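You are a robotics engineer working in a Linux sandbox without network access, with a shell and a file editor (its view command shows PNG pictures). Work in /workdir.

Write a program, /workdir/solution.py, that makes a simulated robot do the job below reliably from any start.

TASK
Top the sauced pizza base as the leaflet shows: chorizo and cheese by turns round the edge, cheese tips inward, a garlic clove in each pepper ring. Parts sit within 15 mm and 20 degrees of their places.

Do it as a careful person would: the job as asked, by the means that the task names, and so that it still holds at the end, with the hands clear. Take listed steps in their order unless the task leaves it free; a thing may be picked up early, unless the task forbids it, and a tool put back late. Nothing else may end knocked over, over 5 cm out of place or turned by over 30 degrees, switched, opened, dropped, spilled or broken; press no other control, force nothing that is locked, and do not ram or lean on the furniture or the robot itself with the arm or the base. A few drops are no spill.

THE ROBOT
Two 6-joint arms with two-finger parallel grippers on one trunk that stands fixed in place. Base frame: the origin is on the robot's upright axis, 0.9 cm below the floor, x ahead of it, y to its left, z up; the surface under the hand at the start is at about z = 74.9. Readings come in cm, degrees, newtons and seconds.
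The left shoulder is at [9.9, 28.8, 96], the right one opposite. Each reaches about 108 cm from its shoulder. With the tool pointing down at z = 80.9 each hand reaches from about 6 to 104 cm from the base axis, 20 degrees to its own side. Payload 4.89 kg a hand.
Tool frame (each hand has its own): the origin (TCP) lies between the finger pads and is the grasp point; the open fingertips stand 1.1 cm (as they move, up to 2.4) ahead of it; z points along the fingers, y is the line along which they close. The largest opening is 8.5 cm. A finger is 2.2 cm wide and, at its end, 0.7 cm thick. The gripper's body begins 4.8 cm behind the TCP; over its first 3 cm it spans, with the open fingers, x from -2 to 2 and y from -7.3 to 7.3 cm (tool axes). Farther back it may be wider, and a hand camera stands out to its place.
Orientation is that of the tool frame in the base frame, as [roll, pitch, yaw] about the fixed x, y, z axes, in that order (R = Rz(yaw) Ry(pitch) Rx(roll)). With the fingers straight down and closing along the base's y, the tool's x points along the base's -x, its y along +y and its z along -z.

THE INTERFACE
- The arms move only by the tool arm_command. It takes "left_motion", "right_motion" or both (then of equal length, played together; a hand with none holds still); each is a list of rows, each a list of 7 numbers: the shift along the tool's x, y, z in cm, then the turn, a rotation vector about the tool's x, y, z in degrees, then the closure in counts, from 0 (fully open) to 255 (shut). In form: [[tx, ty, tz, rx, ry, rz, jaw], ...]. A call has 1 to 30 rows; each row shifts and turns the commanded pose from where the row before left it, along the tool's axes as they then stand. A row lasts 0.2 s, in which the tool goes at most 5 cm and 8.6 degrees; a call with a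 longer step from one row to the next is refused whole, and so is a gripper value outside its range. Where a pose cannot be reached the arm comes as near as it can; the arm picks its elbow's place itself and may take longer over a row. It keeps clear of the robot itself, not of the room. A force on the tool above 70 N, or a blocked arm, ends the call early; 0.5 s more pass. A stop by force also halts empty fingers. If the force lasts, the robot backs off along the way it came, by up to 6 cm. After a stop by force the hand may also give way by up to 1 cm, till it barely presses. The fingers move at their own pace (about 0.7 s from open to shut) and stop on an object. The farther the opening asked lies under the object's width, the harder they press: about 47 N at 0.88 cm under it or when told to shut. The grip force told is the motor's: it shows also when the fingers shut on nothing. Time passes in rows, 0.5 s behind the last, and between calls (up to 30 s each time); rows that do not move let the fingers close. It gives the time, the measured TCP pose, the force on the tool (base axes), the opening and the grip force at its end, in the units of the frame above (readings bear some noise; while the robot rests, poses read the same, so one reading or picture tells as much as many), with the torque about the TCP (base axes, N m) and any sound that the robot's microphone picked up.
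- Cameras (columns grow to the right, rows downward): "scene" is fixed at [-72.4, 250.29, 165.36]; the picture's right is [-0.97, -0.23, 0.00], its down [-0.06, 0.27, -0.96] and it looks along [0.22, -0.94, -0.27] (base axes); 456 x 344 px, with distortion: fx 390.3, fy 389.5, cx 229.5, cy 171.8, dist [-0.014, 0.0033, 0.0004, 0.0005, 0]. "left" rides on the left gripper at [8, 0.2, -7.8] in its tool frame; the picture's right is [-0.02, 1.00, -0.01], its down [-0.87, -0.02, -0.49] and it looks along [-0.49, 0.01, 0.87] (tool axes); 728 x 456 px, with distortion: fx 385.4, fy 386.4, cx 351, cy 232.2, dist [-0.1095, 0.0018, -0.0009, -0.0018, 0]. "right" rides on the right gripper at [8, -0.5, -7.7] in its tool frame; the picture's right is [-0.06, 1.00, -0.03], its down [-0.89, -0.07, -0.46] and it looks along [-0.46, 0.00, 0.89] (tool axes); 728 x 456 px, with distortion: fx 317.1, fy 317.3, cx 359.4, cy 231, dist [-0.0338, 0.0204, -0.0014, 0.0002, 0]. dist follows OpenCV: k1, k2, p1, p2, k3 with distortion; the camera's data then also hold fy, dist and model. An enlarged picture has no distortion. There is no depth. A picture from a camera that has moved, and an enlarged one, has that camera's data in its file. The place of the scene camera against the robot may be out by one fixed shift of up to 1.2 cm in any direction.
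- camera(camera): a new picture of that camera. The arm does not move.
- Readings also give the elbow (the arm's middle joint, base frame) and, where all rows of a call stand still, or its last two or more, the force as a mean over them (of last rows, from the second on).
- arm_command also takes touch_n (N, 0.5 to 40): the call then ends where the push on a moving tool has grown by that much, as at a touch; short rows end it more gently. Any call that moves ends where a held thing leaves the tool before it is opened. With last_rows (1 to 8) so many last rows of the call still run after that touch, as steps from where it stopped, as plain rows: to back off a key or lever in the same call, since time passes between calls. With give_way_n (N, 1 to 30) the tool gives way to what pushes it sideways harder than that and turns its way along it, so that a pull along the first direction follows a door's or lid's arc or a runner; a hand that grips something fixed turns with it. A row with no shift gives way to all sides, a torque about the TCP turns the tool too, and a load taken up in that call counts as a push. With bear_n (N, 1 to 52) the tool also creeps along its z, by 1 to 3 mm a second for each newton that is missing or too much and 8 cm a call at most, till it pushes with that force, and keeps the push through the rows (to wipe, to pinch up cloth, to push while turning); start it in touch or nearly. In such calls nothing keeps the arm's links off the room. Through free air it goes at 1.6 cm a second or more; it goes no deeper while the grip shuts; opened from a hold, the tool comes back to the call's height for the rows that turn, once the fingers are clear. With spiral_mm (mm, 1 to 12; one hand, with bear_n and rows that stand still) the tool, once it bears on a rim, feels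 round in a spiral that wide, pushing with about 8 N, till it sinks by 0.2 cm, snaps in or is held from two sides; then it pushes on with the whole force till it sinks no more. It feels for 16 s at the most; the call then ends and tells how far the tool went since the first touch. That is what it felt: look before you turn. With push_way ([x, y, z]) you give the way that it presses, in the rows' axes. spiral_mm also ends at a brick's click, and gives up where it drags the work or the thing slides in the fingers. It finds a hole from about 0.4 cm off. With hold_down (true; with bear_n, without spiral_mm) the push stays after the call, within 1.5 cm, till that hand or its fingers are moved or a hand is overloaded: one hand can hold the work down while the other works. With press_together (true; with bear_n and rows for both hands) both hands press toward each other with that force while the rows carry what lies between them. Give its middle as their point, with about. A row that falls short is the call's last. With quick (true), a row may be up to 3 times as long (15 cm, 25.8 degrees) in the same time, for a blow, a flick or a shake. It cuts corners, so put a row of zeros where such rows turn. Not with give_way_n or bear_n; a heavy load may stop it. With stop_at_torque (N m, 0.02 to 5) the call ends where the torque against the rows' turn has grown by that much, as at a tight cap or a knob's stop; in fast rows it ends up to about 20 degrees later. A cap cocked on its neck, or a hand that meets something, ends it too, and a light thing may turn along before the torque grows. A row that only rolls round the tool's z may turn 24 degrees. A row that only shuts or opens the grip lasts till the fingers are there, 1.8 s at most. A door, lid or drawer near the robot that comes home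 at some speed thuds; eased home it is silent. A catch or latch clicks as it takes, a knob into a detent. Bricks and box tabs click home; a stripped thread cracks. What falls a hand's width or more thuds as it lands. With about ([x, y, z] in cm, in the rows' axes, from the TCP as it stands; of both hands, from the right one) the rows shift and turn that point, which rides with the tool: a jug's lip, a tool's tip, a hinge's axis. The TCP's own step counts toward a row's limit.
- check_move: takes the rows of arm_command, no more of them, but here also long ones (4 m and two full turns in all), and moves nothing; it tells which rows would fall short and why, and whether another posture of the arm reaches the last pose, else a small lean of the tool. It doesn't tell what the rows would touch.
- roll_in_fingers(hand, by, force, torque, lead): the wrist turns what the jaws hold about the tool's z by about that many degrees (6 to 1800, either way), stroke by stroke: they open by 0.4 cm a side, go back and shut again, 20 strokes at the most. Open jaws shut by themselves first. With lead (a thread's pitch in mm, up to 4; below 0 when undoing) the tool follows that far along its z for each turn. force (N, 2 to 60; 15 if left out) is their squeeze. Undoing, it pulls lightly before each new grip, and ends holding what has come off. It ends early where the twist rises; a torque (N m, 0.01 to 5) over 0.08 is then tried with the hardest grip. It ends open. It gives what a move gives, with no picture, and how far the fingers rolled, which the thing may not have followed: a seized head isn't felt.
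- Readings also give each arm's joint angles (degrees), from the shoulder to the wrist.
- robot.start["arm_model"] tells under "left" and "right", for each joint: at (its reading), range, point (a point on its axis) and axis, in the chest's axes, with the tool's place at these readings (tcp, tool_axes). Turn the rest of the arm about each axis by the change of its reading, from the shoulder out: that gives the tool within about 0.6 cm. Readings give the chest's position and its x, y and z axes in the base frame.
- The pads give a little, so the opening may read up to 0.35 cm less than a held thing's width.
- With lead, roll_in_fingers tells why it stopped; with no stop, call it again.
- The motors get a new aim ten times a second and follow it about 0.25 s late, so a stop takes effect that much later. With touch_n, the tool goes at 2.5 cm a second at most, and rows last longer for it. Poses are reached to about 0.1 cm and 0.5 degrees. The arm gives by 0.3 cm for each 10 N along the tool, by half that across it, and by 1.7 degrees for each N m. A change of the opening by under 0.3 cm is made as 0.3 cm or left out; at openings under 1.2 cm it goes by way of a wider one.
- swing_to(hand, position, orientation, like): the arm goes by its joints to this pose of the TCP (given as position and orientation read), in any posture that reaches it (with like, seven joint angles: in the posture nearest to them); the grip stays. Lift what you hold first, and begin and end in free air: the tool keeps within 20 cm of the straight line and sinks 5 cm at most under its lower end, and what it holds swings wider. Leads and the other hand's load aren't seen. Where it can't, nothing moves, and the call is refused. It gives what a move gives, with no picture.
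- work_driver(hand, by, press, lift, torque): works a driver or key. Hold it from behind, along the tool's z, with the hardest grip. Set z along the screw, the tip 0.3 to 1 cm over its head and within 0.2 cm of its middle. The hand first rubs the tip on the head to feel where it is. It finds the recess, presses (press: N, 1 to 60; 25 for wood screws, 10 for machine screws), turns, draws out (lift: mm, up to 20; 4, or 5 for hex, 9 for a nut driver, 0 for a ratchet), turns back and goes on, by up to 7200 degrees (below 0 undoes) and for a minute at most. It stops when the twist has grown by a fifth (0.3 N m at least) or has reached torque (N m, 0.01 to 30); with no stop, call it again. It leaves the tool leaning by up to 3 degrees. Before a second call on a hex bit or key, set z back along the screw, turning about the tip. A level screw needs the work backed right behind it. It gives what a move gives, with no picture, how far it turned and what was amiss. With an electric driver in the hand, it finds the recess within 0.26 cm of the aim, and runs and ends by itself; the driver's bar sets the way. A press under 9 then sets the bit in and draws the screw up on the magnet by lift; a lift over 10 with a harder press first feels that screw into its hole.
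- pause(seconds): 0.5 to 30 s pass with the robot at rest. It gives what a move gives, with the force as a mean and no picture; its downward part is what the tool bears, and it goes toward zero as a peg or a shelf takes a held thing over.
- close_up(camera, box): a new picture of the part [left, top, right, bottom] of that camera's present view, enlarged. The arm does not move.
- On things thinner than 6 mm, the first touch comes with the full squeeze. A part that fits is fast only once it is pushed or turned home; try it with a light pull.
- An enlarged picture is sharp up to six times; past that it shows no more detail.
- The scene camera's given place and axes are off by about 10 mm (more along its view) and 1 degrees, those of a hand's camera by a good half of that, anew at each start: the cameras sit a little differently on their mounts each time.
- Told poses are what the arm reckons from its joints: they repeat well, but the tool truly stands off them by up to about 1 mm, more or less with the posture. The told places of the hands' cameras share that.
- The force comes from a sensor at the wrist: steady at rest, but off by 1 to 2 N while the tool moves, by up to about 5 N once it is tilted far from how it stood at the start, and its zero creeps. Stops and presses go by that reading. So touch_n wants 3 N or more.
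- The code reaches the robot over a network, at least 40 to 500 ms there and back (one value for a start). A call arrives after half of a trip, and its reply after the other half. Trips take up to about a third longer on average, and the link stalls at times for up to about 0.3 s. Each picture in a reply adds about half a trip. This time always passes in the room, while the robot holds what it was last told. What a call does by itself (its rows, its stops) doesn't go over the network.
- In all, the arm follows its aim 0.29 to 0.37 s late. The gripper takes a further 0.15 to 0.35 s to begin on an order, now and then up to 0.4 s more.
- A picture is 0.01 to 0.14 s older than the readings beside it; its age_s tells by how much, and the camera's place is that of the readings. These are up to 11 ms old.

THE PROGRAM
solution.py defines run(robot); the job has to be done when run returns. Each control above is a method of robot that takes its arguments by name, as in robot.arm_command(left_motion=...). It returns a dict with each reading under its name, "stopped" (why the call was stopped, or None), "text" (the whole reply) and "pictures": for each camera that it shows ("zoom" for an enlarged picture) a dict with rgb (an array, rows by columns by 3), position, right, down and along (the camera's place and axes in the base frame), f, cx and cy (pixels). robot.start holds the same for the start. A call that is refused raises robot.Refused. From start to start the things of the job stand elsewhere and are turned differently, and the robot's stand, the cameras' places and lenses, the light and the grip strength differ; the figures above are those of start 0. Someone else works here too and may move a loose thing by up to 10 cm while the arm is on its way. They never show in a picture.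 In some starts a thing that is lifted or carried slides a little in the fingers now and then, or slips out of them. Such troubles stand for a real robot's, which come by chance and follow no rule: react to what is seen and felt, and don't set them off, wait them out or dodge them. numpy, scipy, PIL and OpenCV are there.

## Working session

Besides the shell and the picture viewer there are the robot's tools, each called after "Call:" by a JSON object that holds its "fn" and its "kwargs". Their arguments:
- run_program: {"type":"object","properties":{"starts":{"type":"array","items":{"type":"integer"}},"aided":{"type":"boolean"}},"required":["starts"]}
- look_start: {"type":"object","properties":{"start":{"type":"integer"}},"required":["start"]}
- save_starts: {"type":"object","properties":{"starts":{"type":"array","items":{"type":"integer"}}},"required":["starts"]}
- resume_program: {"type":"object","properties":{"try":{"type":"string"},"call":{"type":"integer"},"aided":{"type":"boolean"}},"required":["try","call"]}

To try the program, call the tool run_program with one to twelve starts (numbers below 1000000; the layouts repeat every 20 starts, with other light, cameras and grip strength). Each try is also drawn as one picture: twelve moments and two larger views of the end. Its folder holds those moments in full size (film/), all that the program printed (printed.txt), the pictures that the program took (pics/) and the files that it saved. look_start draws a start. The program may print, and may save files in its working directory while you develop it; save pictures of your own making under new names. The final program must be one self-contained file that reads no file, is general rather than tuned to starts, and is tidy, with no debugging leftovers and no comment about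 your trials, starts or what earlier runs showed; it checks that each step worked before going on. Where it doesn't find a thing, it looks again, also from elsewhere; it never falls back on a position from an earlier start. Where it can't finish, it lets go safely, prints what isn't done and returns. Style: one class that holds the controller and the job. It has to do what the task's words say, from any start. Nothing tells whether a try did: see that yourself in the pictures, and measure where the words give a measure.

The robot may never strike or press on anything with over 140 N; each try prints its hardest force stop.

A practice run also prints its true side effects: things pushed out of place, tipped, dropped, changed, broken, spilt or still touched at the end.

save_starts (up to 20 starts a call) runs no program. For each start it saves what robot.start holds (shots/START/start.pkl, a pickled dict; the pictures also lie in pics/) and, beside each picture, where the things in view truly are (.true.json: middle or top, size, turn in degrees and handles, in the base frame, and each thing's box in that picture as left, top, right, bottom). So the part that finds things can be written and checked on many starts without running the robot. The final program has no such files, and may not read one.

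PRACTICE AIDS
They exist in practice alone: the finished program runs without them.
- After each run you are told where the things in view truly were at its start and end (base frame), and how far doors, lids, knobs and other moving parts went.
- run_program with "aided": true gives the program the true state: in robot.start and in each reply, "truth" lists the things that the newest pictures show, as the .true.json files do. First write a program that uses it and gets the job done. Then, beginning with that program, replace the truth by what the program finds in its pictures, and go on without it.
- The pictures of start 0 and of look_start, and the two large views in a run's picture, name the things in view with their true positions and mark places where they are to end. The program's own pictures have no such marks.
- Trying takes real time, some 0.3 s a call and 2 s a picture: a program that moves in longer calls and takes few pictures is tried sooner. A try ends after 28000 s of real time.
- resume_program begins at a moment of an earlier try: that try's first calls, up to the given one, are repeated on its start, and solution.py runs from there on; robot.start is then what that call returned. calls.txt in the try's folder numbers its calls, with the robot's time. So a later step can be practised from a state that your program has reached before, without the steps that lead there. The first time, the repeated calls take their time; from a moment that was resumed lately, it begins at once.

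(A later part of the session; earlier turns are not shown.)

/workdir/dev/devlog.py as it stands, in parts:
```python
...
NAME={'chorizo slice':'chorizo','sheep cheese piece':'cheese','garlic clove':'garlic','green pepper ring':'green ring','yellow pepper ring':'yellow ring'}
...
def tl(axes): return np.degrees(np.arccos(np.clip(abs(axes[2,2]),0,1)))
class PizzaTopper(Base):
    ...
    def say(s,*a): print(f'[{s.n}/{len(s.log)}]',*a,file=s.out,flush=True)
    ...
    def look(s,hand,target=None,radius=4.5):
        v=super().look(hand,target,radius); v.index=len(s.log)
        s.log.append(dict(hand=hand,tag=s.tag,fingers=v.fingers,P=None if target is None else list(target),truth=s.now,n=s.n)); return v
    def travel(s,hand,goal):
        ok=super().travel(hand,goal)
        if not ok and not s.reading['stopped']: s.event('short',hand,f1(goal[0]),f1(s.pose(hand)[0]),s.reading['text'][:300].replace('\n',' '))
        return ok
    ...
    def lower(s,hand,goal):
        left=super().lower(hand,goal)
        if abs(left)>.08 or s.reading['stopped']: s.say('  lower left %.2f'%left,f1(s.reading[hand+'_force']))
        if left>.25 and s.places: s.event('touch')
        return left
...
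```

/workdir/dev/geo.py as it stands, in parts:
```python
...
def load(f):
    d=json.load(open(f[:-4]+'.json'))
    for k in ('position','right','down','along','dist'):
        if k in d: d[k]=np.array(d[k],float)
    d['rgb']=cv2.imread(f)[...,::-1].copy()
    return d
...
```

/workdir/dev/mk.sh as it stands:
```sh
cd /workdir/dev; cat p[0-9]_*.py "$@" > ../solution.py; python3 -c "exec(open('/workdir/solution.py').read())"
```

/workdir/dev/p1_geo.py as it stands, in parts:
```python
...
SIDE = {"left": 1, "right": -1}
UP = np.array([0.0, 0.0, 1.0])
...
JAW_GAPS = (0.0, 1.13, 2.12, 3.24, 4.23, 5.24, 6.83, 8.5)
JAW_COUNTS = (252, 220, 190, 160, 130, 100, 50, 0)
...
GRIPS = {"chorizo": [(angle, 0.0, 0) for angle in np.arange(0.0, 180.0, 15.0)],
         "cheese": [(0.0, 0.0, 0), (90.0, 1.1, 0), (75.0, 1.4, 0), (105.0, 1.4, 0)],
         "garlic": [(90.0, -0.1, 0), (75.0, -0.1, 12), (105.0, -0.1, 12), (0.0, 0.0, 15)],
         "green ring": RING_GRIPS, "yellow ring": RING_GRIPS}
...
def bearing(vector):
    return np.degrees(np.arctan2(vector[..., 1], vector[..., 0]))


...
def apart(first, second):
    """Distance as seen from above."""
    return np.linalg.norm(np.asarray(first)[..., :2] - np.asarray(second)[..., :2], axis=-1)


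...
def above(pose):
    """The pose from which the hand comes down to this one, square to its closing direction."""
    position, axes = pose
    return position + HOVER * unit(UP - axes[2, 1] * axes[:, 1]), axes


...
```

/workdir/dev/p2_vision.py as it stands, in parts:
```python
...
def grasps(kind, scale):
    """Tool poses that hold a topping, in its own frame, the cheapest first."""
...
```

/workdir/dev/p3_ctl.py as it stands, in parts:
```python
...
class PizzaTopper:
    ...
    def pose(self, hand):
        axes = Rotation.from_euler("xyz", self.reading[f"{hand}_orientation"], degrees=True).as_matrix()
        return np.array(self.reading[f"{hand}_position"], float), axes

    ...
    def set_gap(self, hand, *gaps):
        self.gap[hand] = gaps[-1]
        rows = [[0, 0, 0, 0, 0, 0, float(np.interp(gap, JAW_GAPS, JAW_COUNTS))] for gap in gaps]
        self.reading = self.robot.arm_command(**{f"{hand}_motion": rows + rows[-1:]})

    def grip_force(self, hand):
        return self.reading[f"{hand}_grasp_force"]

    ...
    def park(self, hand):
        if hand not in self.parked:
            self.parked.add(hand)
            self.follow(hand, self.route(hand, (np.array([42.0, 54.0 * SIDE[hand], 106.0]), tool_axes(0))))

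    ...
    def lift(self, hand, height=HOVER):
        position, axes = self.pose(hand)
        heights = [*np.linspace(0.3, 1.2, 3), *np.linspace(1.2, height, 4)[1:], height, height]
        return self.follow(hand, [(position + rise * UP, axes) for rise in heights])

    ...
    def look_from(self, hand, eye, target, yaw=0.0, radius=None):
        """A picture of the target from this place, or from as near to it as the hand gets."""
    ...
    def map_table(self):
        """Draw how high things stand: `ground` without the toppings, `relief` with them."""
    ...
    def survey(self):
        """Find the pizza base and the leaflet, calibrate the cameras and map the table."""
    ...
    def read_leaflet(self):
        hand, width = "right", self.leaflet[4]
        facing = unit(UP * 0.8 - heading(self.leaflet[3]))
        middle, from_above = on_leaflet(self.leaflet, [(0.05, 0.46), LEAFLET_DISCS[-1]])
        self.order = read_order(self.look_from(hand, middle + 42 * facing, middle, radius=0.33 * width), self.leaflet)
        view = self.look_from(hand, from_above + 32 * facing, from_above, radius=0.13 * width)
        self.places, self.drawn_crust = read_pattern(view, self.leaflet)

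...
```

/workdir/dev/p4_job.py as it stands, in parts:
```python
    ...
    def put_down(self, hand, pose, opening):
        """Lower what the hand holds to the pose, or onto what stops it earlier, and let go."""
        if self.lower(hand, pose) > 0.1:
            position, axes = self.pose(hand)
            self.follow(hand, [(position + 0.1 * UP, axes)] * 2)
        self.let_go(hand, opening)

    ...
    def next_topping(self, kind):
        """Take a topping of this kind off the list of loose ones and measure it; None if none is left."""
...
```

```bash
cd /workdir; for s in 2 3 4 13; do echo == $s; grep -E "PLAN|squeeze|carried|pickfail|slip" runs/009_start$s/log.txt | cut -c1-130 | awk '/PLAN/{printf "\n%s %s %s %s %s %s", $1,$3,$4, $(NF-11),$(NF-10),$(NF-8)} /squeeze/{printf " | sq %s %s %s gap %s F %s",$3,$5,$6,$8,$10} /carried/{printf " | c %s",$4} /!!/{printf " | %s",$3}' | head -40; done
```

```text
== 2

[77/34] yellow ring dir 90 4.99 | sq True 4.64 (0.00) gap 4.95 F 22.9 | c 22.5
[96/39] yellow ring dir 0 4.99 | sq True 4.64 (0.00) gap 4.93 F 24.9 | c 24.8
[118/46] green ring dir 90 4.99 | sq True 4.64 (0.00) gap 4.75 F 13.7 | c 13.7
[136/51] green ring dir 0 4.99 | sq True 4.64 (0.00) gap 4.75 F 14.8 | c 14.8
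[157/58] garlic left dir 90 1.48 | sq True 1.26 (0.00) gap 1.43 F 5.2 | c 5.2
[178/64] garlic right dir 90 1.48 | sq True 1.26 (0.00) gap 1.36 F 3.2 | c 2.6
[196/69] garlic right dir 0 2.56 | pickfail
[202/72] garlic right dir 90 1.48 | pickfail
[207/74] garlic right dir 0 2.56 | pickfail
[213/77] garlic right dir 0 2.56 | pickfail
[219/80] garlic right dir 0 2.56 | pickfail
[225/83] garlic right dir 0 2.56 | pickfail
[231/86] garlic right dir 0 2.56 | pickfail
[237/89] garlic right dir 0 2.56 | pickfail
[243/92] garlic right dir 0 2.56 | pickfail
[249/95] garlic right dir 0 2.56 | pickfail
[255/98] garlic right dir 0 2.56 | pickfail
[261/101] garlic right dir 0 2.56 | pickfail
[267/104] garlic right dir 0 2.56 | pickfail
[273/107] garlic right dir 0 2.56 | pickfail
[279/110] garlic right dir 0 2.56 | pickfail
[285/113] garlic right dir 0 2.56 | pickfail
[291/116] garlic right dir 0 2.56 | pickfail
[297/119] garlic right dir 0 2.56 | pickfail
[308/124] chorizo left dir 105 3.60 | sq True 3.35 (0.00) gap 3.32 F 2.9 | c 2.3
[325/129] chorizo left dir 105 3.60 | sq True 3.35 (0.00) gap 3.32 F 2.7 | c 2.8
[342/134] chorizo left dir 90 3.61 | sq True 3.36 (0.00) gap 3.19 F 4.0 | c 4.2
[359/139] chorizo left dir 75 3.60 | sq True 3.35 (0.00) gap 3.32 F 2.4 | c 2.2
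[376/144] chorizo left dir 60 3.61 | sq True 3.36 (0.00) gap 3.19 F 3.8 | c 4.0
[393/149] chorizo left dir 75 3.60 | sq True 3.35 (0.00) gap 3.28 F 2.7 | c 2.2
[415/156] cheese right dir 90 3.06 | sq True 2.92 (0.00) gap 3.04 F 15.5 | pickfail
[427/159] cheese right dir 90 3.06 | sq True 2.82 (-0.10) gap 3.04 F 9.0 | c 9.9
[446/164] cheese right dir 90 3.06 | sq True 2.92 (0.00) gap 3.04 F 5.1 | pickfail
[458/167] cheese right dir 0 3.85 | sq True 3.71 (0.00) gap 3.85 F 7.5 | c 7.7
[478/173] cheese right dir 90 3.06 | sq True 2.92 (0.00) gap 3.08 F 4.0 | pickfail
[490/176] cheese right dir 90 3.06 | sq True 2.82 (-0.10) gap 3.04 F 11.9 | c 12.8
[509/181] cheese right dir 90 3.06 | sq True 2.92 (0.00) gap 2.99 F 36.6 | pickfail
[521/184] cheese right dir 90 3.06 | sq True 2.92 (0.00) gap 3.04 F 5.9 | c 5.8
[538/189] cheese right dir 90 3.06 | sq True 2.92 (0.00) gap 3.04 F 5.3 | c 5.2
== 3

[77/34] green ring dir 0 4.99 | sq True 4.64 (0.00) gap 4.88 F 11.9 | c 10.5
[95/39] green ring dir 90 4.99 | sq True 4.64 (0.00) gap 4.72 F 6.3 | c 6.5
[118/46] yellow ring dir 90 4.99 | sq True 4.64 (0.00) gap 4.91 F 11.5 | c 0.0 | slip
[163/65] yellow ring dir 0 4.99 | sq True 4.64 (0.00) gap 4.88 F 11.7 | c 10.8
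[214/86] yellow ring dir 0 4.99 | sq True 4.64 (0.00) gap 4.75 F 5.1 | c 4.6
[240/95] garlic right dir 90 1.48 | sq True 1.26 (0.00) gap 1.44 F 3.4 | c 3.7
[262/101] garlic left dir 90 1.48 | sq True 1.26 (0.00) gap 1.44 F 3.5 | c 3.5
[284/107] garlic right dir 90 1.48 | sq True 1.26 (0.00) gap 1.44 F 2.8 | c 4.5
[305/113] garlic left dir 90 1.48 | sq True 1.26 (0.00) gap 1.44 F 4.1 | c 3.8
[327/119] garlic left dir 90 1.48 | sq False 0.94 (-0.32) gap 1.04 F 0.0 | pickfail
[345/122] garlic right dir 90 1.48 | sq True 1.16 (-0.10) gap 1.40 F 4.4 | c 4.9
[364/127] garlic right dir 90 1.48 | sq True 1.26 (0.00) gap 1.40 F 3.0 | c 3.0
[432/156] garlic left dir 90 1.48 | sq True 1.26 (0.00) gap 1.44 F 3.7 | c 3.7
[453/162] garlic right dir 90 1.48 | sq True 1.26 (0.00) gap 1.40 F 2.6 | c 2.3
[677/265] chorizo left dir 60 3.61 | sq True 3.36 (0.00) gap 3.47 F 4.2 | c 3.3
[694/270] chorizo left dir 120 3.61 | sq True 3.36 (0.00) gap 3.44 F 3.3 | c 3.1
[711/275] chorizo left dir 120 3.61 | sq True 3.36 (0.00) gap 3.40 F 3.4 | c 2.7
[728/280] chorizo left dir 60 3.61 | sq True 3.36 (0.00) gap 3.44 F 3.2 | c 3.5
[745/285] chorizo left dir 150 3.61 | sq True 3.26 (-0.10) gap 3.37 F 4.4 | c 4.4
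[764/290] chorizo left dir 75 3.60 | sq True 3.35 (0.00) gap 3.40 F 3.4 | c 2.9
[786/297] cheese right dir 90 3.06 | sq True 2.60 (-0.32) gap 2.81 F 4.6 | c 4.6
[809/302] cheese right dir 90 3.06 | sq True 2.72 (-0.20) gap 2.81 F 2.5 | c 1.7
[830/307] cheese right dir 90 3.06 | sq True 2.92 (0.00) gap 3.01 F 3.4 | c 3.2
[847/312] cheese right dir 90 3.06 | sq True 2.92 (0.00) gap 3.01 F 4.2 | c 4.5
[864/317] cheese right dir 90 3.06 | sq True 2.92 (0.00) gap 3.01 F 4.0 | c 4.3
[881/322] cheese right dir 105 2.95 | sq True 2.49 (-0.32) gap 2.56 F 2.3 | c 2.3== 4

[77/34] green ring dir 0 4.91 | sq False 4.24 (-0.32) gap 4.20 F 0.2 | pickfail
[95/37] green ring dir 0 4.91 | sq False 4.24 (-0.32) gap 4.17 F 0.0 | pickfail
[112/40] green ring dir 90 4.91 | sq True 4.56 (0.00) gap 4.40 F 3.8 | c 3.8
[134/47] green ring dir 90 4.91 | sq True 4.56 (0.00) gap 4.59 F 4.8 | c 4.1
[293/120] yellow ring dir 90 4.91 | sq True 4.56 (0.00) gap 4.59 F 3.7 | c 3.7
[311/125] yellow ring dir 90 4.91 | sq True 4.56 (0.00) gap 4.40 F 4.5 | c 3.4
[333/132] garlic right dir 90 1.46 | sq True 1.24 (0.00) gap 1.40 F 16.7 | pickfail
[345/135] garlic right dir 90 1.46 | sq True 1.24 (0.00) gap 1.40 F 5.6 | c 4.8
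[363/140] garlic right dir 0 2.52 | sq True 2.30 (0.00) gap 2.49 F 9.1 | c 9.0
[382/145] garlic left dir 90 1.46 | sq True 1.24 (0.00) gap 1.40 F 5.3 | c 4.9
[402/151] garlic left dir 90 1.46 | sq False 0.92 (-0.32) gap 0.87 F 0.0 | pickfail
[423/156] garlic left dir 90 1.46 | sq True 1.24 (0.00) gap 1.37 F 3.0 | c 2.5
[486/183] garlic left dir 90 1.46 | sq True 1.24 (0.00) gap 1.40 F 5.5 | c 5.0
[506/189] garlic left dir 90 1.46 | sq True 1.14 (-0.10) gap 1.37 F 7.6 | c 7.9
[529/196] chorizo left dir 135 3.54 | pickfail
[534/198] chorizo left dir 120 3.55 | sq False 2.98 (-0.32) gap 2.91 F 0.2 | pickfail
[551/201] chorizo left dir 120 3.55 | sq False 2.98 (-0.32) gap 2.77 F 0.6 | pickfail
[568/204] chorizo left dir 75 3.54 | sq False 2.97 (-0.32) gap 2.88 F 0.5 | pickfail
[585/207] chorizo left dir 90 3.55 | sq False 2.98 (-0.32) gap 3.00 F 0.0 | pickfail
[602/210] chorizo left dir 120 3.55 | sq True 2.98 (-0.32) gap 2.88 F 2.5 | c 1.8
[625/215] chorizo left dir 90 3.55 | sq False 2.98 (-0.32) gap 2.91 F 0.1 | pickfail
[642/218] chorizo left dir 30 3.55 | pickfail
[648/221] chorizo left dir 15 3.54 | sq False 2.97 (-0.32) gap 2.91 F 0.0 | pickfail
[665/224] chorizo left dir 165 3.54 | pickfail
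[671/227] chorizo left dir 150 3.55 | sq False 2.98 (-0.32) gap 2.97 F 0.9 | pickfail
[688/230] chorizo left dir 75 3.54 | sq False 2.97 (-0.32) gap 2.83 F 1.0 | pickfail
[705/233] chorizo left dir 60 3.55 | sq True 2.98 (-0.32) gap 3.00 F 3.2 | pickfail
[723/236] chorizo left dir 150 3.55 | pickfail
[728/238] chorizo left dir 75 3.54 | sq False 2.97 (-0.32) gap 2.77 F 0.9 | pickfail
[745/241] chorizo left dir 150 3.55 | pickfail
[751/244] chorizo left dir 75 3.54 | sq False 2.97 (-0.32) gap 2.83 F 2.0 | pickfail
[768/247] chorizo left dir 90 3.55 | sq True 2.98 (-0.32) gap 2.83 F 2.2 | c 1.9
[796/254] chorizo left dir 45 3.54 | sq False 2.97 (-0.32) gap 2.91 F 0.1 | pickfail
[813/257] chorizo left dir 45 3.54 | sq True 3.09 (-0.20) gap 3.08 F 2.5 | c 0.9
[835/262] chorizo left dir 30 3.55 | pickfail
[841/265] chorizo left dir 30 3.55 | sq False 2.98 (-0.32) gap 2.97 F 1.0 | pickfail
[858/268] chorizo left dir 150 3.55 | sq True 2.98 (-0.32) gap 2.88 F 2.1 | pickfail
[876/271] chorizo left dir 15 3.54 | pickfail
[882/274] chorizo left dir 60 3.55 | sq False 2.98 (-0.32) gap 2.97 F 0.1 | pickfail
== 13

[77/34] green ring dir 0 4.65 | sq True 4.30 (0.00) gap 4.40 F 3.7 | c 4.0
[96/39] green ring dir 0 4.65 | sq True 4.30 (0.00) gap 4.48 F 7.8 | c 6.9
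[119/46] yellow ring dir 0 4.65 | sq True 4.30 (0.00) gap 4.44 F 6.5 | c 6.6
[138/51] yellow ring dir 0 4.65 | sq True 4.30 (0.00) gap 4.40 F 4.9 | c 4.7
[159/58] garlic left dir 90 1.38 | sq True 1.16 (0.00) gap 1.32 F 2.6 | c 3.0
[180/64] garlic left dir 0 2.39 | sq True 2.07 (-0.10) gap 2.20 F 2.5 | c 2.4
[207/72] garlic right dir 90 1.38 | sq True 1.16 (0.00) gap 1.36 F 3.7 | c 3.7
[228/78] garlic left dir 90 1.38 | sq True 1.16 (0.00) gap 1.28 F 2.3 | c 1.8
[246/83] garlic left dir 90 1.38 | sq True 1.06 (-0.10) gap 1.28 F 4.7 | c 3.3
[267/88] garlic right dir 90 1.38 | sq True 1.16 (0.00) gap 1.36 F 2.4 | c 3.1
[287/94] garlic right dir 90 1.38 | sq True 1.06 (-0.10) gap 1.28 F 4.2 | c 4.7
[307/99] garlic left dir 90 1.38 | sq True 1.06 (-0.10) gap 1.28 F 3.4 | c 3.7
[331/106] chorizo left dir 75 3.35 | sq True 3.00 (-0.10) gap 2.60 F 3.7 | pickfail
[345/109] chorizo left dir 60 3.36 | sq True 2.79 (-0.32) gap 2.84 F 2.1 | c 2.1
[368/114] chorizo left dir 120 3.36 | sq True 2.79 (-0.32) gap 2.88 F 2.8 | c 2.7
[391/119] chorizo left dir 75 3.35 | sq False 2.78 (-0.32) gap 2.72 F 1.9 | pickfail
[408/122] chorizo left dir 60 3.36 | sq False 2.79 (-0.32) gap 2.84 F 0.7 | pickfail
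[425/125] chorizo left dir 90 3.36 | sq True 2.79 (-0.32) gap 2.88 F 3.0 | c 3.1
[449/130] chorizo left dir 105 3.35 | sq False 2.78 (-0.32) gap 3.35 F 1.3 | pickfail
[466/133] chorizo left dir 75 3.35 | sq True 2.78 (-0.32) gap 2.84 F 2.5 | c 2.6
[489/138] chorizo left dir 120 3.36 | sq True 3.01 (-0.10) gap 3.00 F 2.1 | c 2.3
[508/143] chorizo left dir 75 3.35 | sq False 2.78 (-0.32) gap 2.81 F 0.0 | pickfail
[525/146] chorizo left dir 30 3.36 | sq False 2.79 (-0.32) gap 2.84 F 1.9 | pickfail
[542/149] chorizo left dir 0 3.36 | sq False 2.79 (-0.32) gap 2.81 F 0.5 | pickfail
[559/152] chorizo left dir 60 3.36 | pickfail
[565/155] chorizo left dir 0 3.36 | sq False 2.79 (-0.32) gap 2.81 F 1.9 | pickfail
[582/158] chorizo left dir 0 3.36 | sq False 2.79 (-0.32) gap 2.76 F 0.2 | pickfail
[599/161] chorizo left dir 60 3.36 | sq False 2.79 (-0.32) gap 2.84 F 1.3 | pickfail
[616/164] chorizo left dir 30 3.36 | sq False 2.79 (-0.32) gap 3.64 F 1.1 | pickfail
[633/167] chorizo left dir 105 3.35 | sq False 2.78 (-0.32) gap 2.76 F 1.5 | pickfail
[650/170] chorizo left dir 30 3.36 | pickfail
[656/173] chorizo left dir 60 3.36 | sq False 2.79 (-0.32) gap 2.76 F 0.1 | pickfail
[673/176] chorizo left dir 90 3.36 | sq False 2.79 (-0.32) gap 2.76 F 1.6 | pickfail
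[690/179] chorizo left dir 60 3.36 | sq False 2.79 (-0.32) gap 3.76 F 0.0 | pickfail
[707/182] chorizo left dir 15 3.35 | pickfail
[717/185] chorizo left dir 15 3.35 | sq False 2.78 (-0.32) gap 3.00 F 1.5 | pickfail
[734/188] chorizo left dir 0 3.36 | sq False 2.79 (-0.32) gap 2.76 F 0.9 | pickfail
[751/191] chorizo left dir 0 3.36 | sq False 2.79 (-0.32) gap 2.81 F 0.4 | pickfail
[773/196] cheese right dir 90 2.85 | sq True 2.51 (-0.20) gap 2.68 F 2.8 | c 2.7
```

```bash
cd /workdir; ls runs/009_start13 runs/010_start13; python3 - <<'E'
import pickle,numpy as np
from types import SimpleNamespace
d=pickle.load(open('runs/009_start13/data.pkl','rb'))
print(d['log'][100]['truth'][0])
seen={}
for i,e in enumerate(d['log']):
    for t in e['truth']:
        k=(t['name'],tuple(np.round(t['size'],2)))
        if k not in seen:
            seen[k]=1; print(i,e['n'],k,np.round(t['centre'],1))
E
```

```text
runs/009_start13:
calls.txt
data.pkl
film
film.png
log.txt
pics
printed.txt
solution.py
top.png

runs/010_start13:
calls.txt
film
film.png
log.txt
pics
printed.txt
solution.py
{'name': 'sheep cheese piece', 'centre': [72.8, -15.0, 75.4], 'size': [3.6, 2.8, 0.9], 'yaw': -149.0, 'tilt': 0, 'foot_top_z': [75.0, 75.9]}
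0 4 ('chorizo slice', (np.float64(3.4), np.float64(3.4), np.float64(0.8))) [53.9 29.8 74.3]
0 4 ('sheep cheese piece', (np.float64(3.6), np.float64(2.8), np.float64(0.9))) [ 61.7 -31.2  75.4]
0 4 ('green pepper ring', (np.float64(4.9), np.float64(4.7), np.float64(0.9))) [70.1 53.2 74.3]
0 4 ('garlic clove', (np.float64(2.4), np.float64(1.4), np.float64(1.1))) [90.5 39.5 75.6]
0 4 ('yellow pepper ring', (np.float64(4.9), np.float64(4.7), np.float64(0.9))) [82.  32.4 75.4]
12 29 ('leaflet', (np.float64(43.0), np.float64(19.7), np.float64(27.1))) [104.3   7.   87.5]
17 39 ('sauced pizza base', (np.float64(27.6), np.float64(27.6), np.float64(3.1))) [73.9  4.8 75.4]
20 46 ('maple topping board', (np.float64(21.1), np.float64(26.9), np.float64(1.1))) [77.1 33.3 74.5]
32 75 ('walnut topping board', (np.float64(21.1), np.float64(26.9), np.float64(1.1))) [ 74.2 -23.5  74.5]
```

```bash
cd /workdir; sed -n '/^\[415\//,/^\[446\//p' runs/009_start2/log.txt | cut -c1-220; sed -n 415,425p runs/009_start2/calls.txt | cut -c1-300; cat runs/009_start13/printed.txt | cut -c1-1500; cat runs/010_start13/printed.txt | cut -c1-1500
```

```text
[415/156]   fit thorough 2 cheese (61.0 -28.0 75.0) d (0.06 0.01 0.00) yaw 171 (-0) tilt 0 score 0.75 up true-me (0.03 0.00 -0.00) yaw 0 tilt 0
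[415/156] PLAN cheese right to 210.0 cost 6 grasp 0 dir 90 w 3.06 rooms 1.30 0.65 leans 0 0 t 0.2
[417/157]   fit level 1 cheese (61.0 -28.0 75.0) d (-0.01 -0.01 0.00) yaw 171 (-0) tilt 0 score 0.62 up true-me (0.04 0.01 -0.00) yaw 0 tilt 0
[420/157]   squeeze True ask 2.92 (0.00) gap 3.04 F 15.5
[421/157]   STOP stopped in row 6 (right hand): the held thing left the tool; the commanded pose is now the measured one
[423/157] !! pickfail cheese
[427/159]   fit thorough 2 cheese (60.8 -28.0 75.0) d (-0.18 -0.00 0.00) yaw 171 (0) tilt 0 score 0.75 up true-me (0.01 0.00 -0.00) yaw -0 tilt 0
[427/159] PLAN cheese right to 210.0 cost 46 grasp 0 dir 90 w 3.06 rooms 1.30 0.65 leans 0 0 t 0.6
[429/160]   fit level 1 cheese (60.8 -28.0 75.0) d (-0.04 -0.00 0.00) yaw 171 (0) tilt 0 score 0.63 up true-me (0.05 0.01 -0.00) yaw -0 tilt 0
[434/160]   squeeze True ask 2.82 (-0.10) gap 3.04 F 9.0
[436/160]   carried F 9.9
[442/162]   fit level 1 cheese (54.6 -11.8 75.1) d (0.11 -0.02 0.00) yaw -164 (-1) tilt 0 score 0.76 up true-me (-0.00 0.05 -0.05) yaw -0 tilt 0
[446/164]   fit thorough 2 cheese (71.1 -50.4 75.0) d (-0.01 -0.01 0.00) yaw 26 (-0) tilt 0 score 0.75 up true-me (-0.05 0.02 -0.00) yaw -0 tilt 0
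415 793.0 s close_up
416 796.0 s arm_command
417 796.0 s close_up
418 797.8 s arm_command
419 802.3 s arm_command
420 805.3 s arm_command
421 807.0 s arm_command
422 808.3 s arm_command
423 810.5 s arm_command
424 812.1 s arm_command
425 812.1 s close_up
[ WARN:0@2086.707] global loadsave.cpp:1063 imwrite_ Unsupported depth image for selected encoder is fallbacked to CV_8U.
TRUE worst (0.62 2.50 0.00)
grip 7.8 force 5.7 real 2086s rest@159 rest@180 notthere@202 rest@207 rest@267 pickfail@341 pickfail@404 pickfail@421 pickfail@462 pickfail@521 pickfail@538 pickfail@555 pickfail@561 pickfail@578 pickfail@595 pickfail@612 pickfail@629 pickfail@646 pickfail@652 pickfail@669 pickfail@686 pickfail@703 touch@711 pickfail@713 pickfail@730 pickfail@747 pickfail@764 pickfail@829 rest@833 touch@841
Not done; still to be laid: chorizo
```

```bash
cd /workdir; cat > dev/exp2.py <<'E'


def run(robot):
    s=PizzaTopper(robot)
    for h in SIDE: s.park(h)
    def poll(h,n,w):
        o=[]
        for i in range(n):
            r=s.robot.check_move(**{h+'_motion':[[0]*6+[100]]})
            if h+'_finger_gap' not in r: r=s.robot.pause(seconds=.5)
            o.append('%.2f:%.2f/%.1f'%(r['clock']-t0,r[h+'_finger_gap']-w,r[h+'_grasp_force']))
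        return ' '.join(o)
    for h in SIDE:
        o=[]
        for g in (6,5.5,5.0,4.5,4.0,3.5,3.0,2.5,2.0,1.4,2.0,2.5,3.0,3.5,4.0,4.5,5,5.5,6):
            s.set_gap(h,g); o.append('%.1f:%.2f/%.1f'%(g,s.reading[h+'_finger_gap']-g,s.grip_force(h)))
        s.say('FREE',h,*o)
    s.survey(); s.read_leaflet()
    GRIPS['cheese']=[(0.,0.,0)]; grasps.cache_clear(); rec=[]
    for kind,d,op in (('chorizo',.05,.6),('chorizo',-.03,.6),('chorizo',-.1,.6),('chorizo',-.2,.6),('chorizo',-.1,.25),('chorizo',-.1,1.5),
                   ('green ring',.2,.6),('green ring',.1,.6),('yellow ring',.0,.6),('yellow ring',-.1,.6),('cheese',-.05,.6),('cheese',-.14,.6),('cheese',-.3,.6),('garlic',-.2,.6)):
        p=s.next_topping(kind); s.map_table()
        if p is None: continue
        plan=s.plan(p,[SimpleNamespace(centre=p.centre,axes=p.axes,cost=0,place=None)])
        h=plan.hand; w=plan.width; s.gap[h]=w+max(op,.9); s.travel(h,above(plan.pick)); s.lower(h,plan.pick); s.set_gap(h,w+op)
        s.gap[h]=w+d; t0=s.reading['clock']
        r=s.reading=s.robot.arm_command(**{h+'_motion':[[0,0,0,0,0,0.0,float(np.interp(w+d,JAW_GAPS,JAW_COUNTS))]]})
        s.say('TEST',kind,h,'dir %.0f lean %.0f w %.2f d %.2f from %.2f'%(bearing(plan.grasp.axes[:,1])%180,tl(plan.pick[1]),w,d,op),'%.2f:%.2f/%.1f'%(r['clock']-t0,r[h+'_finger_gap']-w,r[h+'_grasp_force']),poll(h,6,w))
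        s.lift(h); v=s.look(h,s.pose(h)[0]-UP*2)
        t=min([t for t in s.now if NAME.get(t['name'])==kind],key=lambda t:apart(t['centre'],p.centre),default=None)
        s.say('TEST   lifted',t and '%.1f tilt %d'%(t['centre'][2]-p.centre[2],t['tilt']),'%.2f/%.1f'%(s.reading[h+'_finger_gap']-w,s.grip_force(h)))
        s.put_down(h,plan.pick,w+1)
        v2=s.look_from(h,p.centre+(-2,0,22),p.centre,radius=4)
        rec.append((kind,d,op,p,plan.pick,v.index,v2.index))
    pickle.dump(dict(T=s.T,log=s.log,fits=s.fits,rec=rec,**{n:getattr(s,n) for n in ('camera_error','grey','table','pizza','leaflet','boards','loose','places','order','drawn_crust')}),open('data.pkl','wb'))
E
sh dev/mk.sh devlog.py exp2.py; cat dev/off.py dev/t12.py
```

```text
import sys,time,json,glob,pickle
from geo import load,loadrun,sheet,save
exec(''.join(open(f).read() for f in sorted(glob.glob('/workdir/dev/p[0-9]_*.py'))))
np.set_printoptions(precision=2,suppress=True,linewidth=200)
NAME={'chorizo slice':'chorizo','sheep cheese piece':'cheese','garlic clove':'garlic','green pepper ring':'green ring','yellow pepper ring':'yellow ring'}
def yawof(p): return bearing(p.axes[:,0])
def tiltof(p): return np.degrees(np.arccos(np.clip(p.axes[2,2],-1,1)))
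def yerr(p,t): return 0 if p.kind=='chorizo' else wrap(yawof(p)-t['yaw'],90 if p.kind in RINGS else 360)
class Fake:
    def __init__(s,n): s.start=pickle.load(open(f'/workdir/shots/{n%20}/start.pkl','rb'))
def restore(d):
    D=pickle.load(open(d+'/data.pkl','rb'))
    s=PizzaTopper(Fake(int(d.split('start')[-1])))
    for k,v in D.items(): setattr(s,k,v)
    fs=[f for f in sorted(glob.glob(d+'/pics/*.png'),key=lambda f:int(f.split('/')[-1].split('_')[0])) if '/000_' not in f]
    assert len(fs)==len(s.log),(len(fs),len(s.log))
    for f,l in zip(fs,s.log): l['file']=f
    s.view=lambda l: s.prepare(make_view(load(l['file']),l['hand'],l['fingers']))
    return s
def put(s,hand,pose):
    s.reading=dict(s.reading); s.reading[hand+'_position']=pose[0]; s.reading[hand+'_orientation']=Rotation.from_matrix(pose[1]).as_euler('xyz',degrees=True)
def pieces(s): return [t for t in s.T if t['name'] in NAME]
def alltruth(s,d):
    "add pieces known from the saved start of the same layout"
    n=int(d.split('start')[-1])%20
    for f in glob.glob(f'/workdir/shots/{n}/pics/*.true.json'):
        J=json.load(open(f)); J=J if isinstance(J,list) else J.get('things',J)
        base=min(t['foot_top_z'][0] for t in J if t['tilt']==0) if J else 0
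        for t in J:
            if not any(u['name']==t['name'] and apart(u['centre'],t['centre'])<1.5 for u in s.T): s.T.append(dict(t,other=True))
from multiprocessing import Pool
cv2.setNumThreads(1)
def pmap(f,ds):
    with Pool(2) as p: return p.map(f,ds,1)
RUNS=sorted(glob.glob('/workdir/runs/00[78]_*'))
def near(s,t): return [s.view(l) for l in s.log if l['tag']=='near' and apart(l['P'],t['centre'])<.1]
def draw(v,p,k,r=4.,col=(0,0,255),im=None):
    im=v.rgb.astype(np.uint8) if im is None else im
    b=body_points(p,k); n=len(b)//2
    for part in ([b[:n],b[n:]] if p.kind!='garlic' else [(b[:n]+b[n:])/2]): cv2.polylines(im,[(project(v,part)*16).astype(np.int32)],True,col,1,cv2.LINE_AA,4)
    c=project(v,p.centre); h=int(r*v.focal[0]/np.linalg.norm(v.eye-p.centre))
    return cv2.getRectSubPix(im,(2*h,2*h),tuple(map(float,c)))
def setgrey(s):
    s.loose=[]; s.ground=s.draw_relief()
    grid=level_grid((40,-55,100,55),s.table,.5); bare=height_at(s.ground,grid)<s.table+.1
    for h in SIDE:
        c=[sample(s.view(l),grid) for l in s.log[:12] if l['hand']==h]
        s.grey[h]=np.median(np.vstack([log_colour(a)[b&bare] for a,b in c]),axis=0)
from off import *
s=restore('/workdir/runs/'+sys.argv[1])
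idx=[int(a) for a in sys.argv[2:]]
save('t.png',sheet([load(s.log[i-1]['file'])['rgb'] for i in idx],3,480,300))
```

Call:
{"fn": "run_program", "kwargs": {"starts": [2,4,13,3], "aided": true}}

```text
start 2: the program ran to its end; ended at 728 s after 491 calls; force stops 0; side effects: none; picture: runs/011_start2/film.png
truly, at the start (base frame, cm): chorizo slice middle [78.0, 16.3, 74.9], turned -120.0 degrees; sheep cheese piece middle [71.1, -50.4, 75.0], turned 26.0 degrees; chorizo slice middle [56.5, 10.1, 74.9], turned 66.0 degrees; sheep cheese piece middle [40.8, -20.3, 73.8], turned -66.0 degrees; chorizo slice middle [43.9, 2.1, 73.8], turned -12.0 degrees; sheep cheese piece middle [61.0, -28.0, 75.0], turned 171.0 degrees; chorizo slice middle [82.1, 20.6, 73.8], turned 174.0 degrees; chorizo slice middle [78.5, 36.2, 73.8], turned 111.0 degrees; sheep cheese piece middle [43.4, -31.6, 73.8], turned 4.0 degrees; chorizo slice middle [62.0, 15.1, 74.9], turned -104.0 degrees; sheep cheese piece middle [64.5, -55.5, 73.8], turned -100.0 degrees; yellow pepper ring middle [67.2, -32.0, 75.0], turned -51.0 degrees; garlic clove middle [91.9, 23.3, 74.0], turned -54.0 degrees; green pepper ring middle [64.1, -42.4, 75.0], turned -171.0 degrees; yellow pepper ring middle [67.1, 27.6, 75.0], turned -89.0 degrees; garlic clove middle [80.0, 8.0, 74.0], turned 103.0 degrees
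truly, at the end (base frame, cm): chorizo slice middle [78.0, 16.3, 74.9], turned -120.0 degrees; sheep cheese piece middle [71.2, -50.4, 75.0], turned 26.0 degrees; chorizo slice middle [56.5, 10.1, 74.9], turned 66.0 degrees; sheep cheese piece middle [40.8, -20.3, 73.8], turned -66.0 degrees; sheep cheese piece middle [61.0, -28.0, 75.0], turned 171.0 degrees; chorizo slice middle [82.2, 20.7, 73.8], turned 174.0 degrees; sheep cheese piece middle [32.2, -36.1, 73.8], turned -39.0 degrees; sheep cheese piece middle [43.4, -31.6, 73.8], turned 4.0 degrees; chorizo slice middle [62.1, 15.0, 74.9], turned -104.0 degrees; sheep cheese piece middle [64.5, -55.5, 73.8], turned -100.0 degrees; yellow pepper ring middle [67.2, -32.0, 75.0], turned -52.0 degrees; green pepper ring middle [64.1, -42.4, 75.0], turned -171.0 degrees; garlic clove middle [85.4, -35.0, 74.0], turned -116.0 degrees; garlic clove middle [80.0, 8.0, 74.0], turned 103.0 degrees; green pepper ring middle [72.6, 16.1, 75.0], turned -39.0 degrees; garlic clove middle [92.1, -36.5, 74.0], turned 132.0 degrees

start 4: the program ran to its end; ended at 866 s after 490 calls; force stops 0; side effects: none; picture: runs/011_start4/film.png
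truly, at the start (base frame, cm): chorizo slice middle [58.6, 46.3, 75.7], turned -13.0 degrees; sheep cheese piece middle [59.0, -32.2, 74.6], turned 62.0 degrees; chorizo slice middle [50.5, 37.5, 74.6], turned -131.0 degrees; sheep cheese piece middle [53.2, 3.5, 74.6], turned 120.0 degrees; chorizo slice middle [36.7, 39.5, 74.6], turned 32.0 degrees; sheep cheese piece middle [71.4, -9.7, 75.8], turned -89.0 degrees; chorizo slice middle [94.2, 53.5, 74.6], turned 30.0 degrees; sheep cheese piece middle [52.3, -13.5, 74.6], turned -46.0 degrees; chorizo slice middle [46.3, 43.7, 74.6], turned 54.0 degrees; sheep cheese piece middle [81.0, -0.2, 75.8], turned -48.0 degrees; chorizo slice middle [45.7, 19.1, 74.6], turned -124.0 degrees; sheep cheese piece middle [87.0, -12.6, 75.8], turned -54.0 degrees; green pepper ring middle [77.7, -6.1, 75.8], turned -167.0 degrees; garlic clove middle [82.6, 45.2, 75.9], turned 11.0 degrees; yellow pepper ring middle [72.8, 40.2, 75.8], turned -131.0 degrees; garlic clove middle [84.9, -8.8, 75.9], turned -151.0 degrees
truly, at the end (base frame, cm): chorizo slice middle [58.6, 46.4, 75.7], turned -14.0 degrees; chorizo slice middle [50.5, 37.6, 74.6], turned -131.0 degrees; sheep cheese piece middle [53.2, 3.5, 74.6], turned 120.0 degrees; chorizo slice middle [36.8, 39.6, 74.6], turned 31.0 degrees; sheep cheese piece middle [71.5, -9.6, 75.8], turned -89.0 degrees; chorizo slice middle [93.0, 58.5, 74.6], turned 32.0 degrees; sheep cheese piece middle [52.3, -13.5, 74.6], turned -46.0 degrees; chorizo slice middle [46.5, 43.8, 74.6], turned 54.0 degrees; sheep cheese piece middle [81.0, -0.2, 75.8], turned -48.0 degrees; sheep cheese piece middle [87.0, -12.6, 75.8], turned -54.0 degrees; green pepper ring middle [77.7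, -6.1, 75.8], turned -167.0 degrees; garlic clove middle [82.6, 45.2, 75.9], turned 11.0 degrees; yellow pepper ring middle [72.4, 40.5, 75.8], turned -132.0 degrees; garlic clove middle [84.9, -8.9, 75.9], turned -150.0 degrees; green pepper ring middle [73.8, 54.6, 75.8], turned 152.0 degrees; garlic clove middle [81.2, 36.5, 75.9], turned 18.0 degrees

start 13: the program ran to its end; ended at 784 s after 492 calls; force stops 0; side effects: basque ring yellow broken; picture: runs/011_start13/film.png
truly, at the start (base frame, cm): chorizo slice middle [53.9, 29.8, 74.3], turned 75.0 degrees; sheep cheese piece middle [61.7, -31.2, 75.4], turned 126.0 degrees; chorizo slice middle [43.9, 38.3, 74.3], turned -99.0 degrees; sheep cheese piece middle [72.8, -15.0, 75.4], turned -149.0 degrees; chorizo slice middle [77.1, 41.3, 75.4], turned -122.0 degrees; sheep cheese piece middle [98.0, -23.3, 74.3], turned 2.0 degrees; chorizo slice middle [72.4, 26.6, 75.4], turned 40.0 degrees; sheep cheese piece middle [76.7, -38.9, 74.3], turned -34.0 degrees; chorizo slice middle [100.7, 35.2, 74.3], turned -157.0 degrees; chorizo slice middle [56.6, 23.4, 74.3], turned 175.0 degrees; sheep cheese piece middle [58.4, -13.0, 74.3], turned 106.0 degrees; green pepper ring middle [70.1, 53.2, 74.3], turned -106.0 degrees; garlic clove middle [90.5, 39.5, 75.6], turned 125.0 degrees; garlic clove middle [91.7, -18.1, 74.5], turned -168.0 degrees; green pepper ring middle [78.9, -32.6, 75.4], turned 16.0 degrees; garlic clove middle [88.6, 35.4, 75.6], turned -100.0 degrees
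truly, at the end (base frame, cm): sheep cheese piece middle [61.7, -31.2, 75.4], turned 126.0 degrees; sheep cheese piece middle [72.9, -15.0, 75.4], turned -149.0 degrees; sheep cheese piece middle [98.0, -23.3, 74.3], turned 2.0 degrees; chorizo slice middle [72.4, 26.7, 75.4], turned 40.0 degrees; sheep cheese piece middle [76.7, -38.9, 74.3], turned -34.0 degrees; chorizo slice middle [100.7, 35.3, 74.3], turned -157.0 degrees; sheep cheese piece middle [95.4, -34.6, 74.3], turned -18.0 degrees; sheep cheese piece middle [58.4, -13.0, 74.3], turned 106.0 degrees; green pepper ring middle [70.1, 53.3, 74.3], turned -106.0 degrees; garlic clove middle [90.5, 39.4, 75.6], turned 125.0 degrees; yellow pepper ring middle [77.8, -21.4, 75.4], turned -61.0 degrees; garlic clove middle [91.7, -18.1, 74.5], turned -168.0 degrees; green pepper ring middle [78.9, -32.6, 75.4], turned 16.0 degrees; garlic clove middle [88.6, 35.4, 75.6], turned -100.0 degrees; yellow pepper ring middle [82.1, 32.4, 75.4], turned 34.0 degrees; maple topping board middle [77.1, 33.3, 74.5], turned -99.0 degrees

start 3: the program ran to its end; ended at 813 s after 493 calls; force stops 0; side effects: none; picture: runs/011_start3/film.png
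truly, at the start (base frame, cm): chorizo slice middle [53.9, 35.2, 75.2], turned 8.0 degrees; sheep cheese piece middle [70.7, -37.7, 75.2], turned 167.0 degrees; chorizo slice middle [61.9, 34.3, 75.2], turned -17.0 degrees; sheep cheese piece middle [49.4, -53.0, 74.1], turned -19.0 degrees; chorizo slice middle [81.5, 12.1, 74.1], turned 2.0 degrees; sheep cheese piece middle [58.2, -55.9, 74.1], turned 86.0 degrees; sheep cheese piece middle [48.1, -10.5, 74.1], turned -10.0 degrees; chorizo slice middle [54.3, 29.8, 75.2], turned -103.0 degrees; sheep cheese piece middle [81.9, -22.9, 74.1], turned 160.0 degrees; chorizo slice middle [46.2, 23.0, 74.1], turned -154.0 degrees; sheep cheese piece middle [62.1, -45.4, 75.2], turned 13.0 degrees; green pepper ring middle [74.4, -29.5, 75.2], turned 57.0 degrees; garlic clove middle [76.9, 26.0, 75.4], turned -95.0 degrees; yellow pepper ring middle [66.8, 22.3, 75.2], turned -150.0 degrees; garlic clove middle [78.7, -32.9, 75.4], turned -11.0 degrees; green pepper ring middle [74.8, 13.1, 75.2], turned 24.0 degrees
truly, at the end (base frame, cm): sheep cheese piece middle [70.8, -37.7, 75.2], turned 167.0 degrees; sheep cheese piece middle [49.4, -53.0, 74.1], turned -19.0 degrees; chorizo slice middle [81.5, 12.1, 74.1], turned 2.0 degrees; sheep cheese piece middle [58.2, -55.9, 74.1], turned 86.0 degrees; sheep cheese piece middle [48.1, -10.5, 74.1], turned -10.0 degrees; sheep cheese piece middle [82.2, -22.9, 74.1], turned 163.0 degrees; sheep cheese piece middle [62.3, -45.4, 75.2], turned 12.0 degrees; green pepper ring middle [74.7, -29.6, 75.2], turned 56.0 degrees; yellow pepper ring middle [66.9, 22.3, 75.2], turned -150.0 degrees; garlic clove middle [78.9, -33.2, 75.4], turned -11.0 degrees; green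 pepper ring middle [74.8, 13.0, 75.2], turned 24.0 degrees; garlic clove middle [81.7, 21.3, 74.2], turned 103.0 degrees; yellow pepper ring middle [73.1, -48.9, 74.1], turned -36.0 degrees; garlic clove middle [93.9, -42.2, 74.2], turned -145.0 degrees; walnut topping board middle [67.2, -34.3, 74.2], turned -88.0 degrees; leaflet middle [95.2, -5.3, 86.2], turned -89.0 degrees
```

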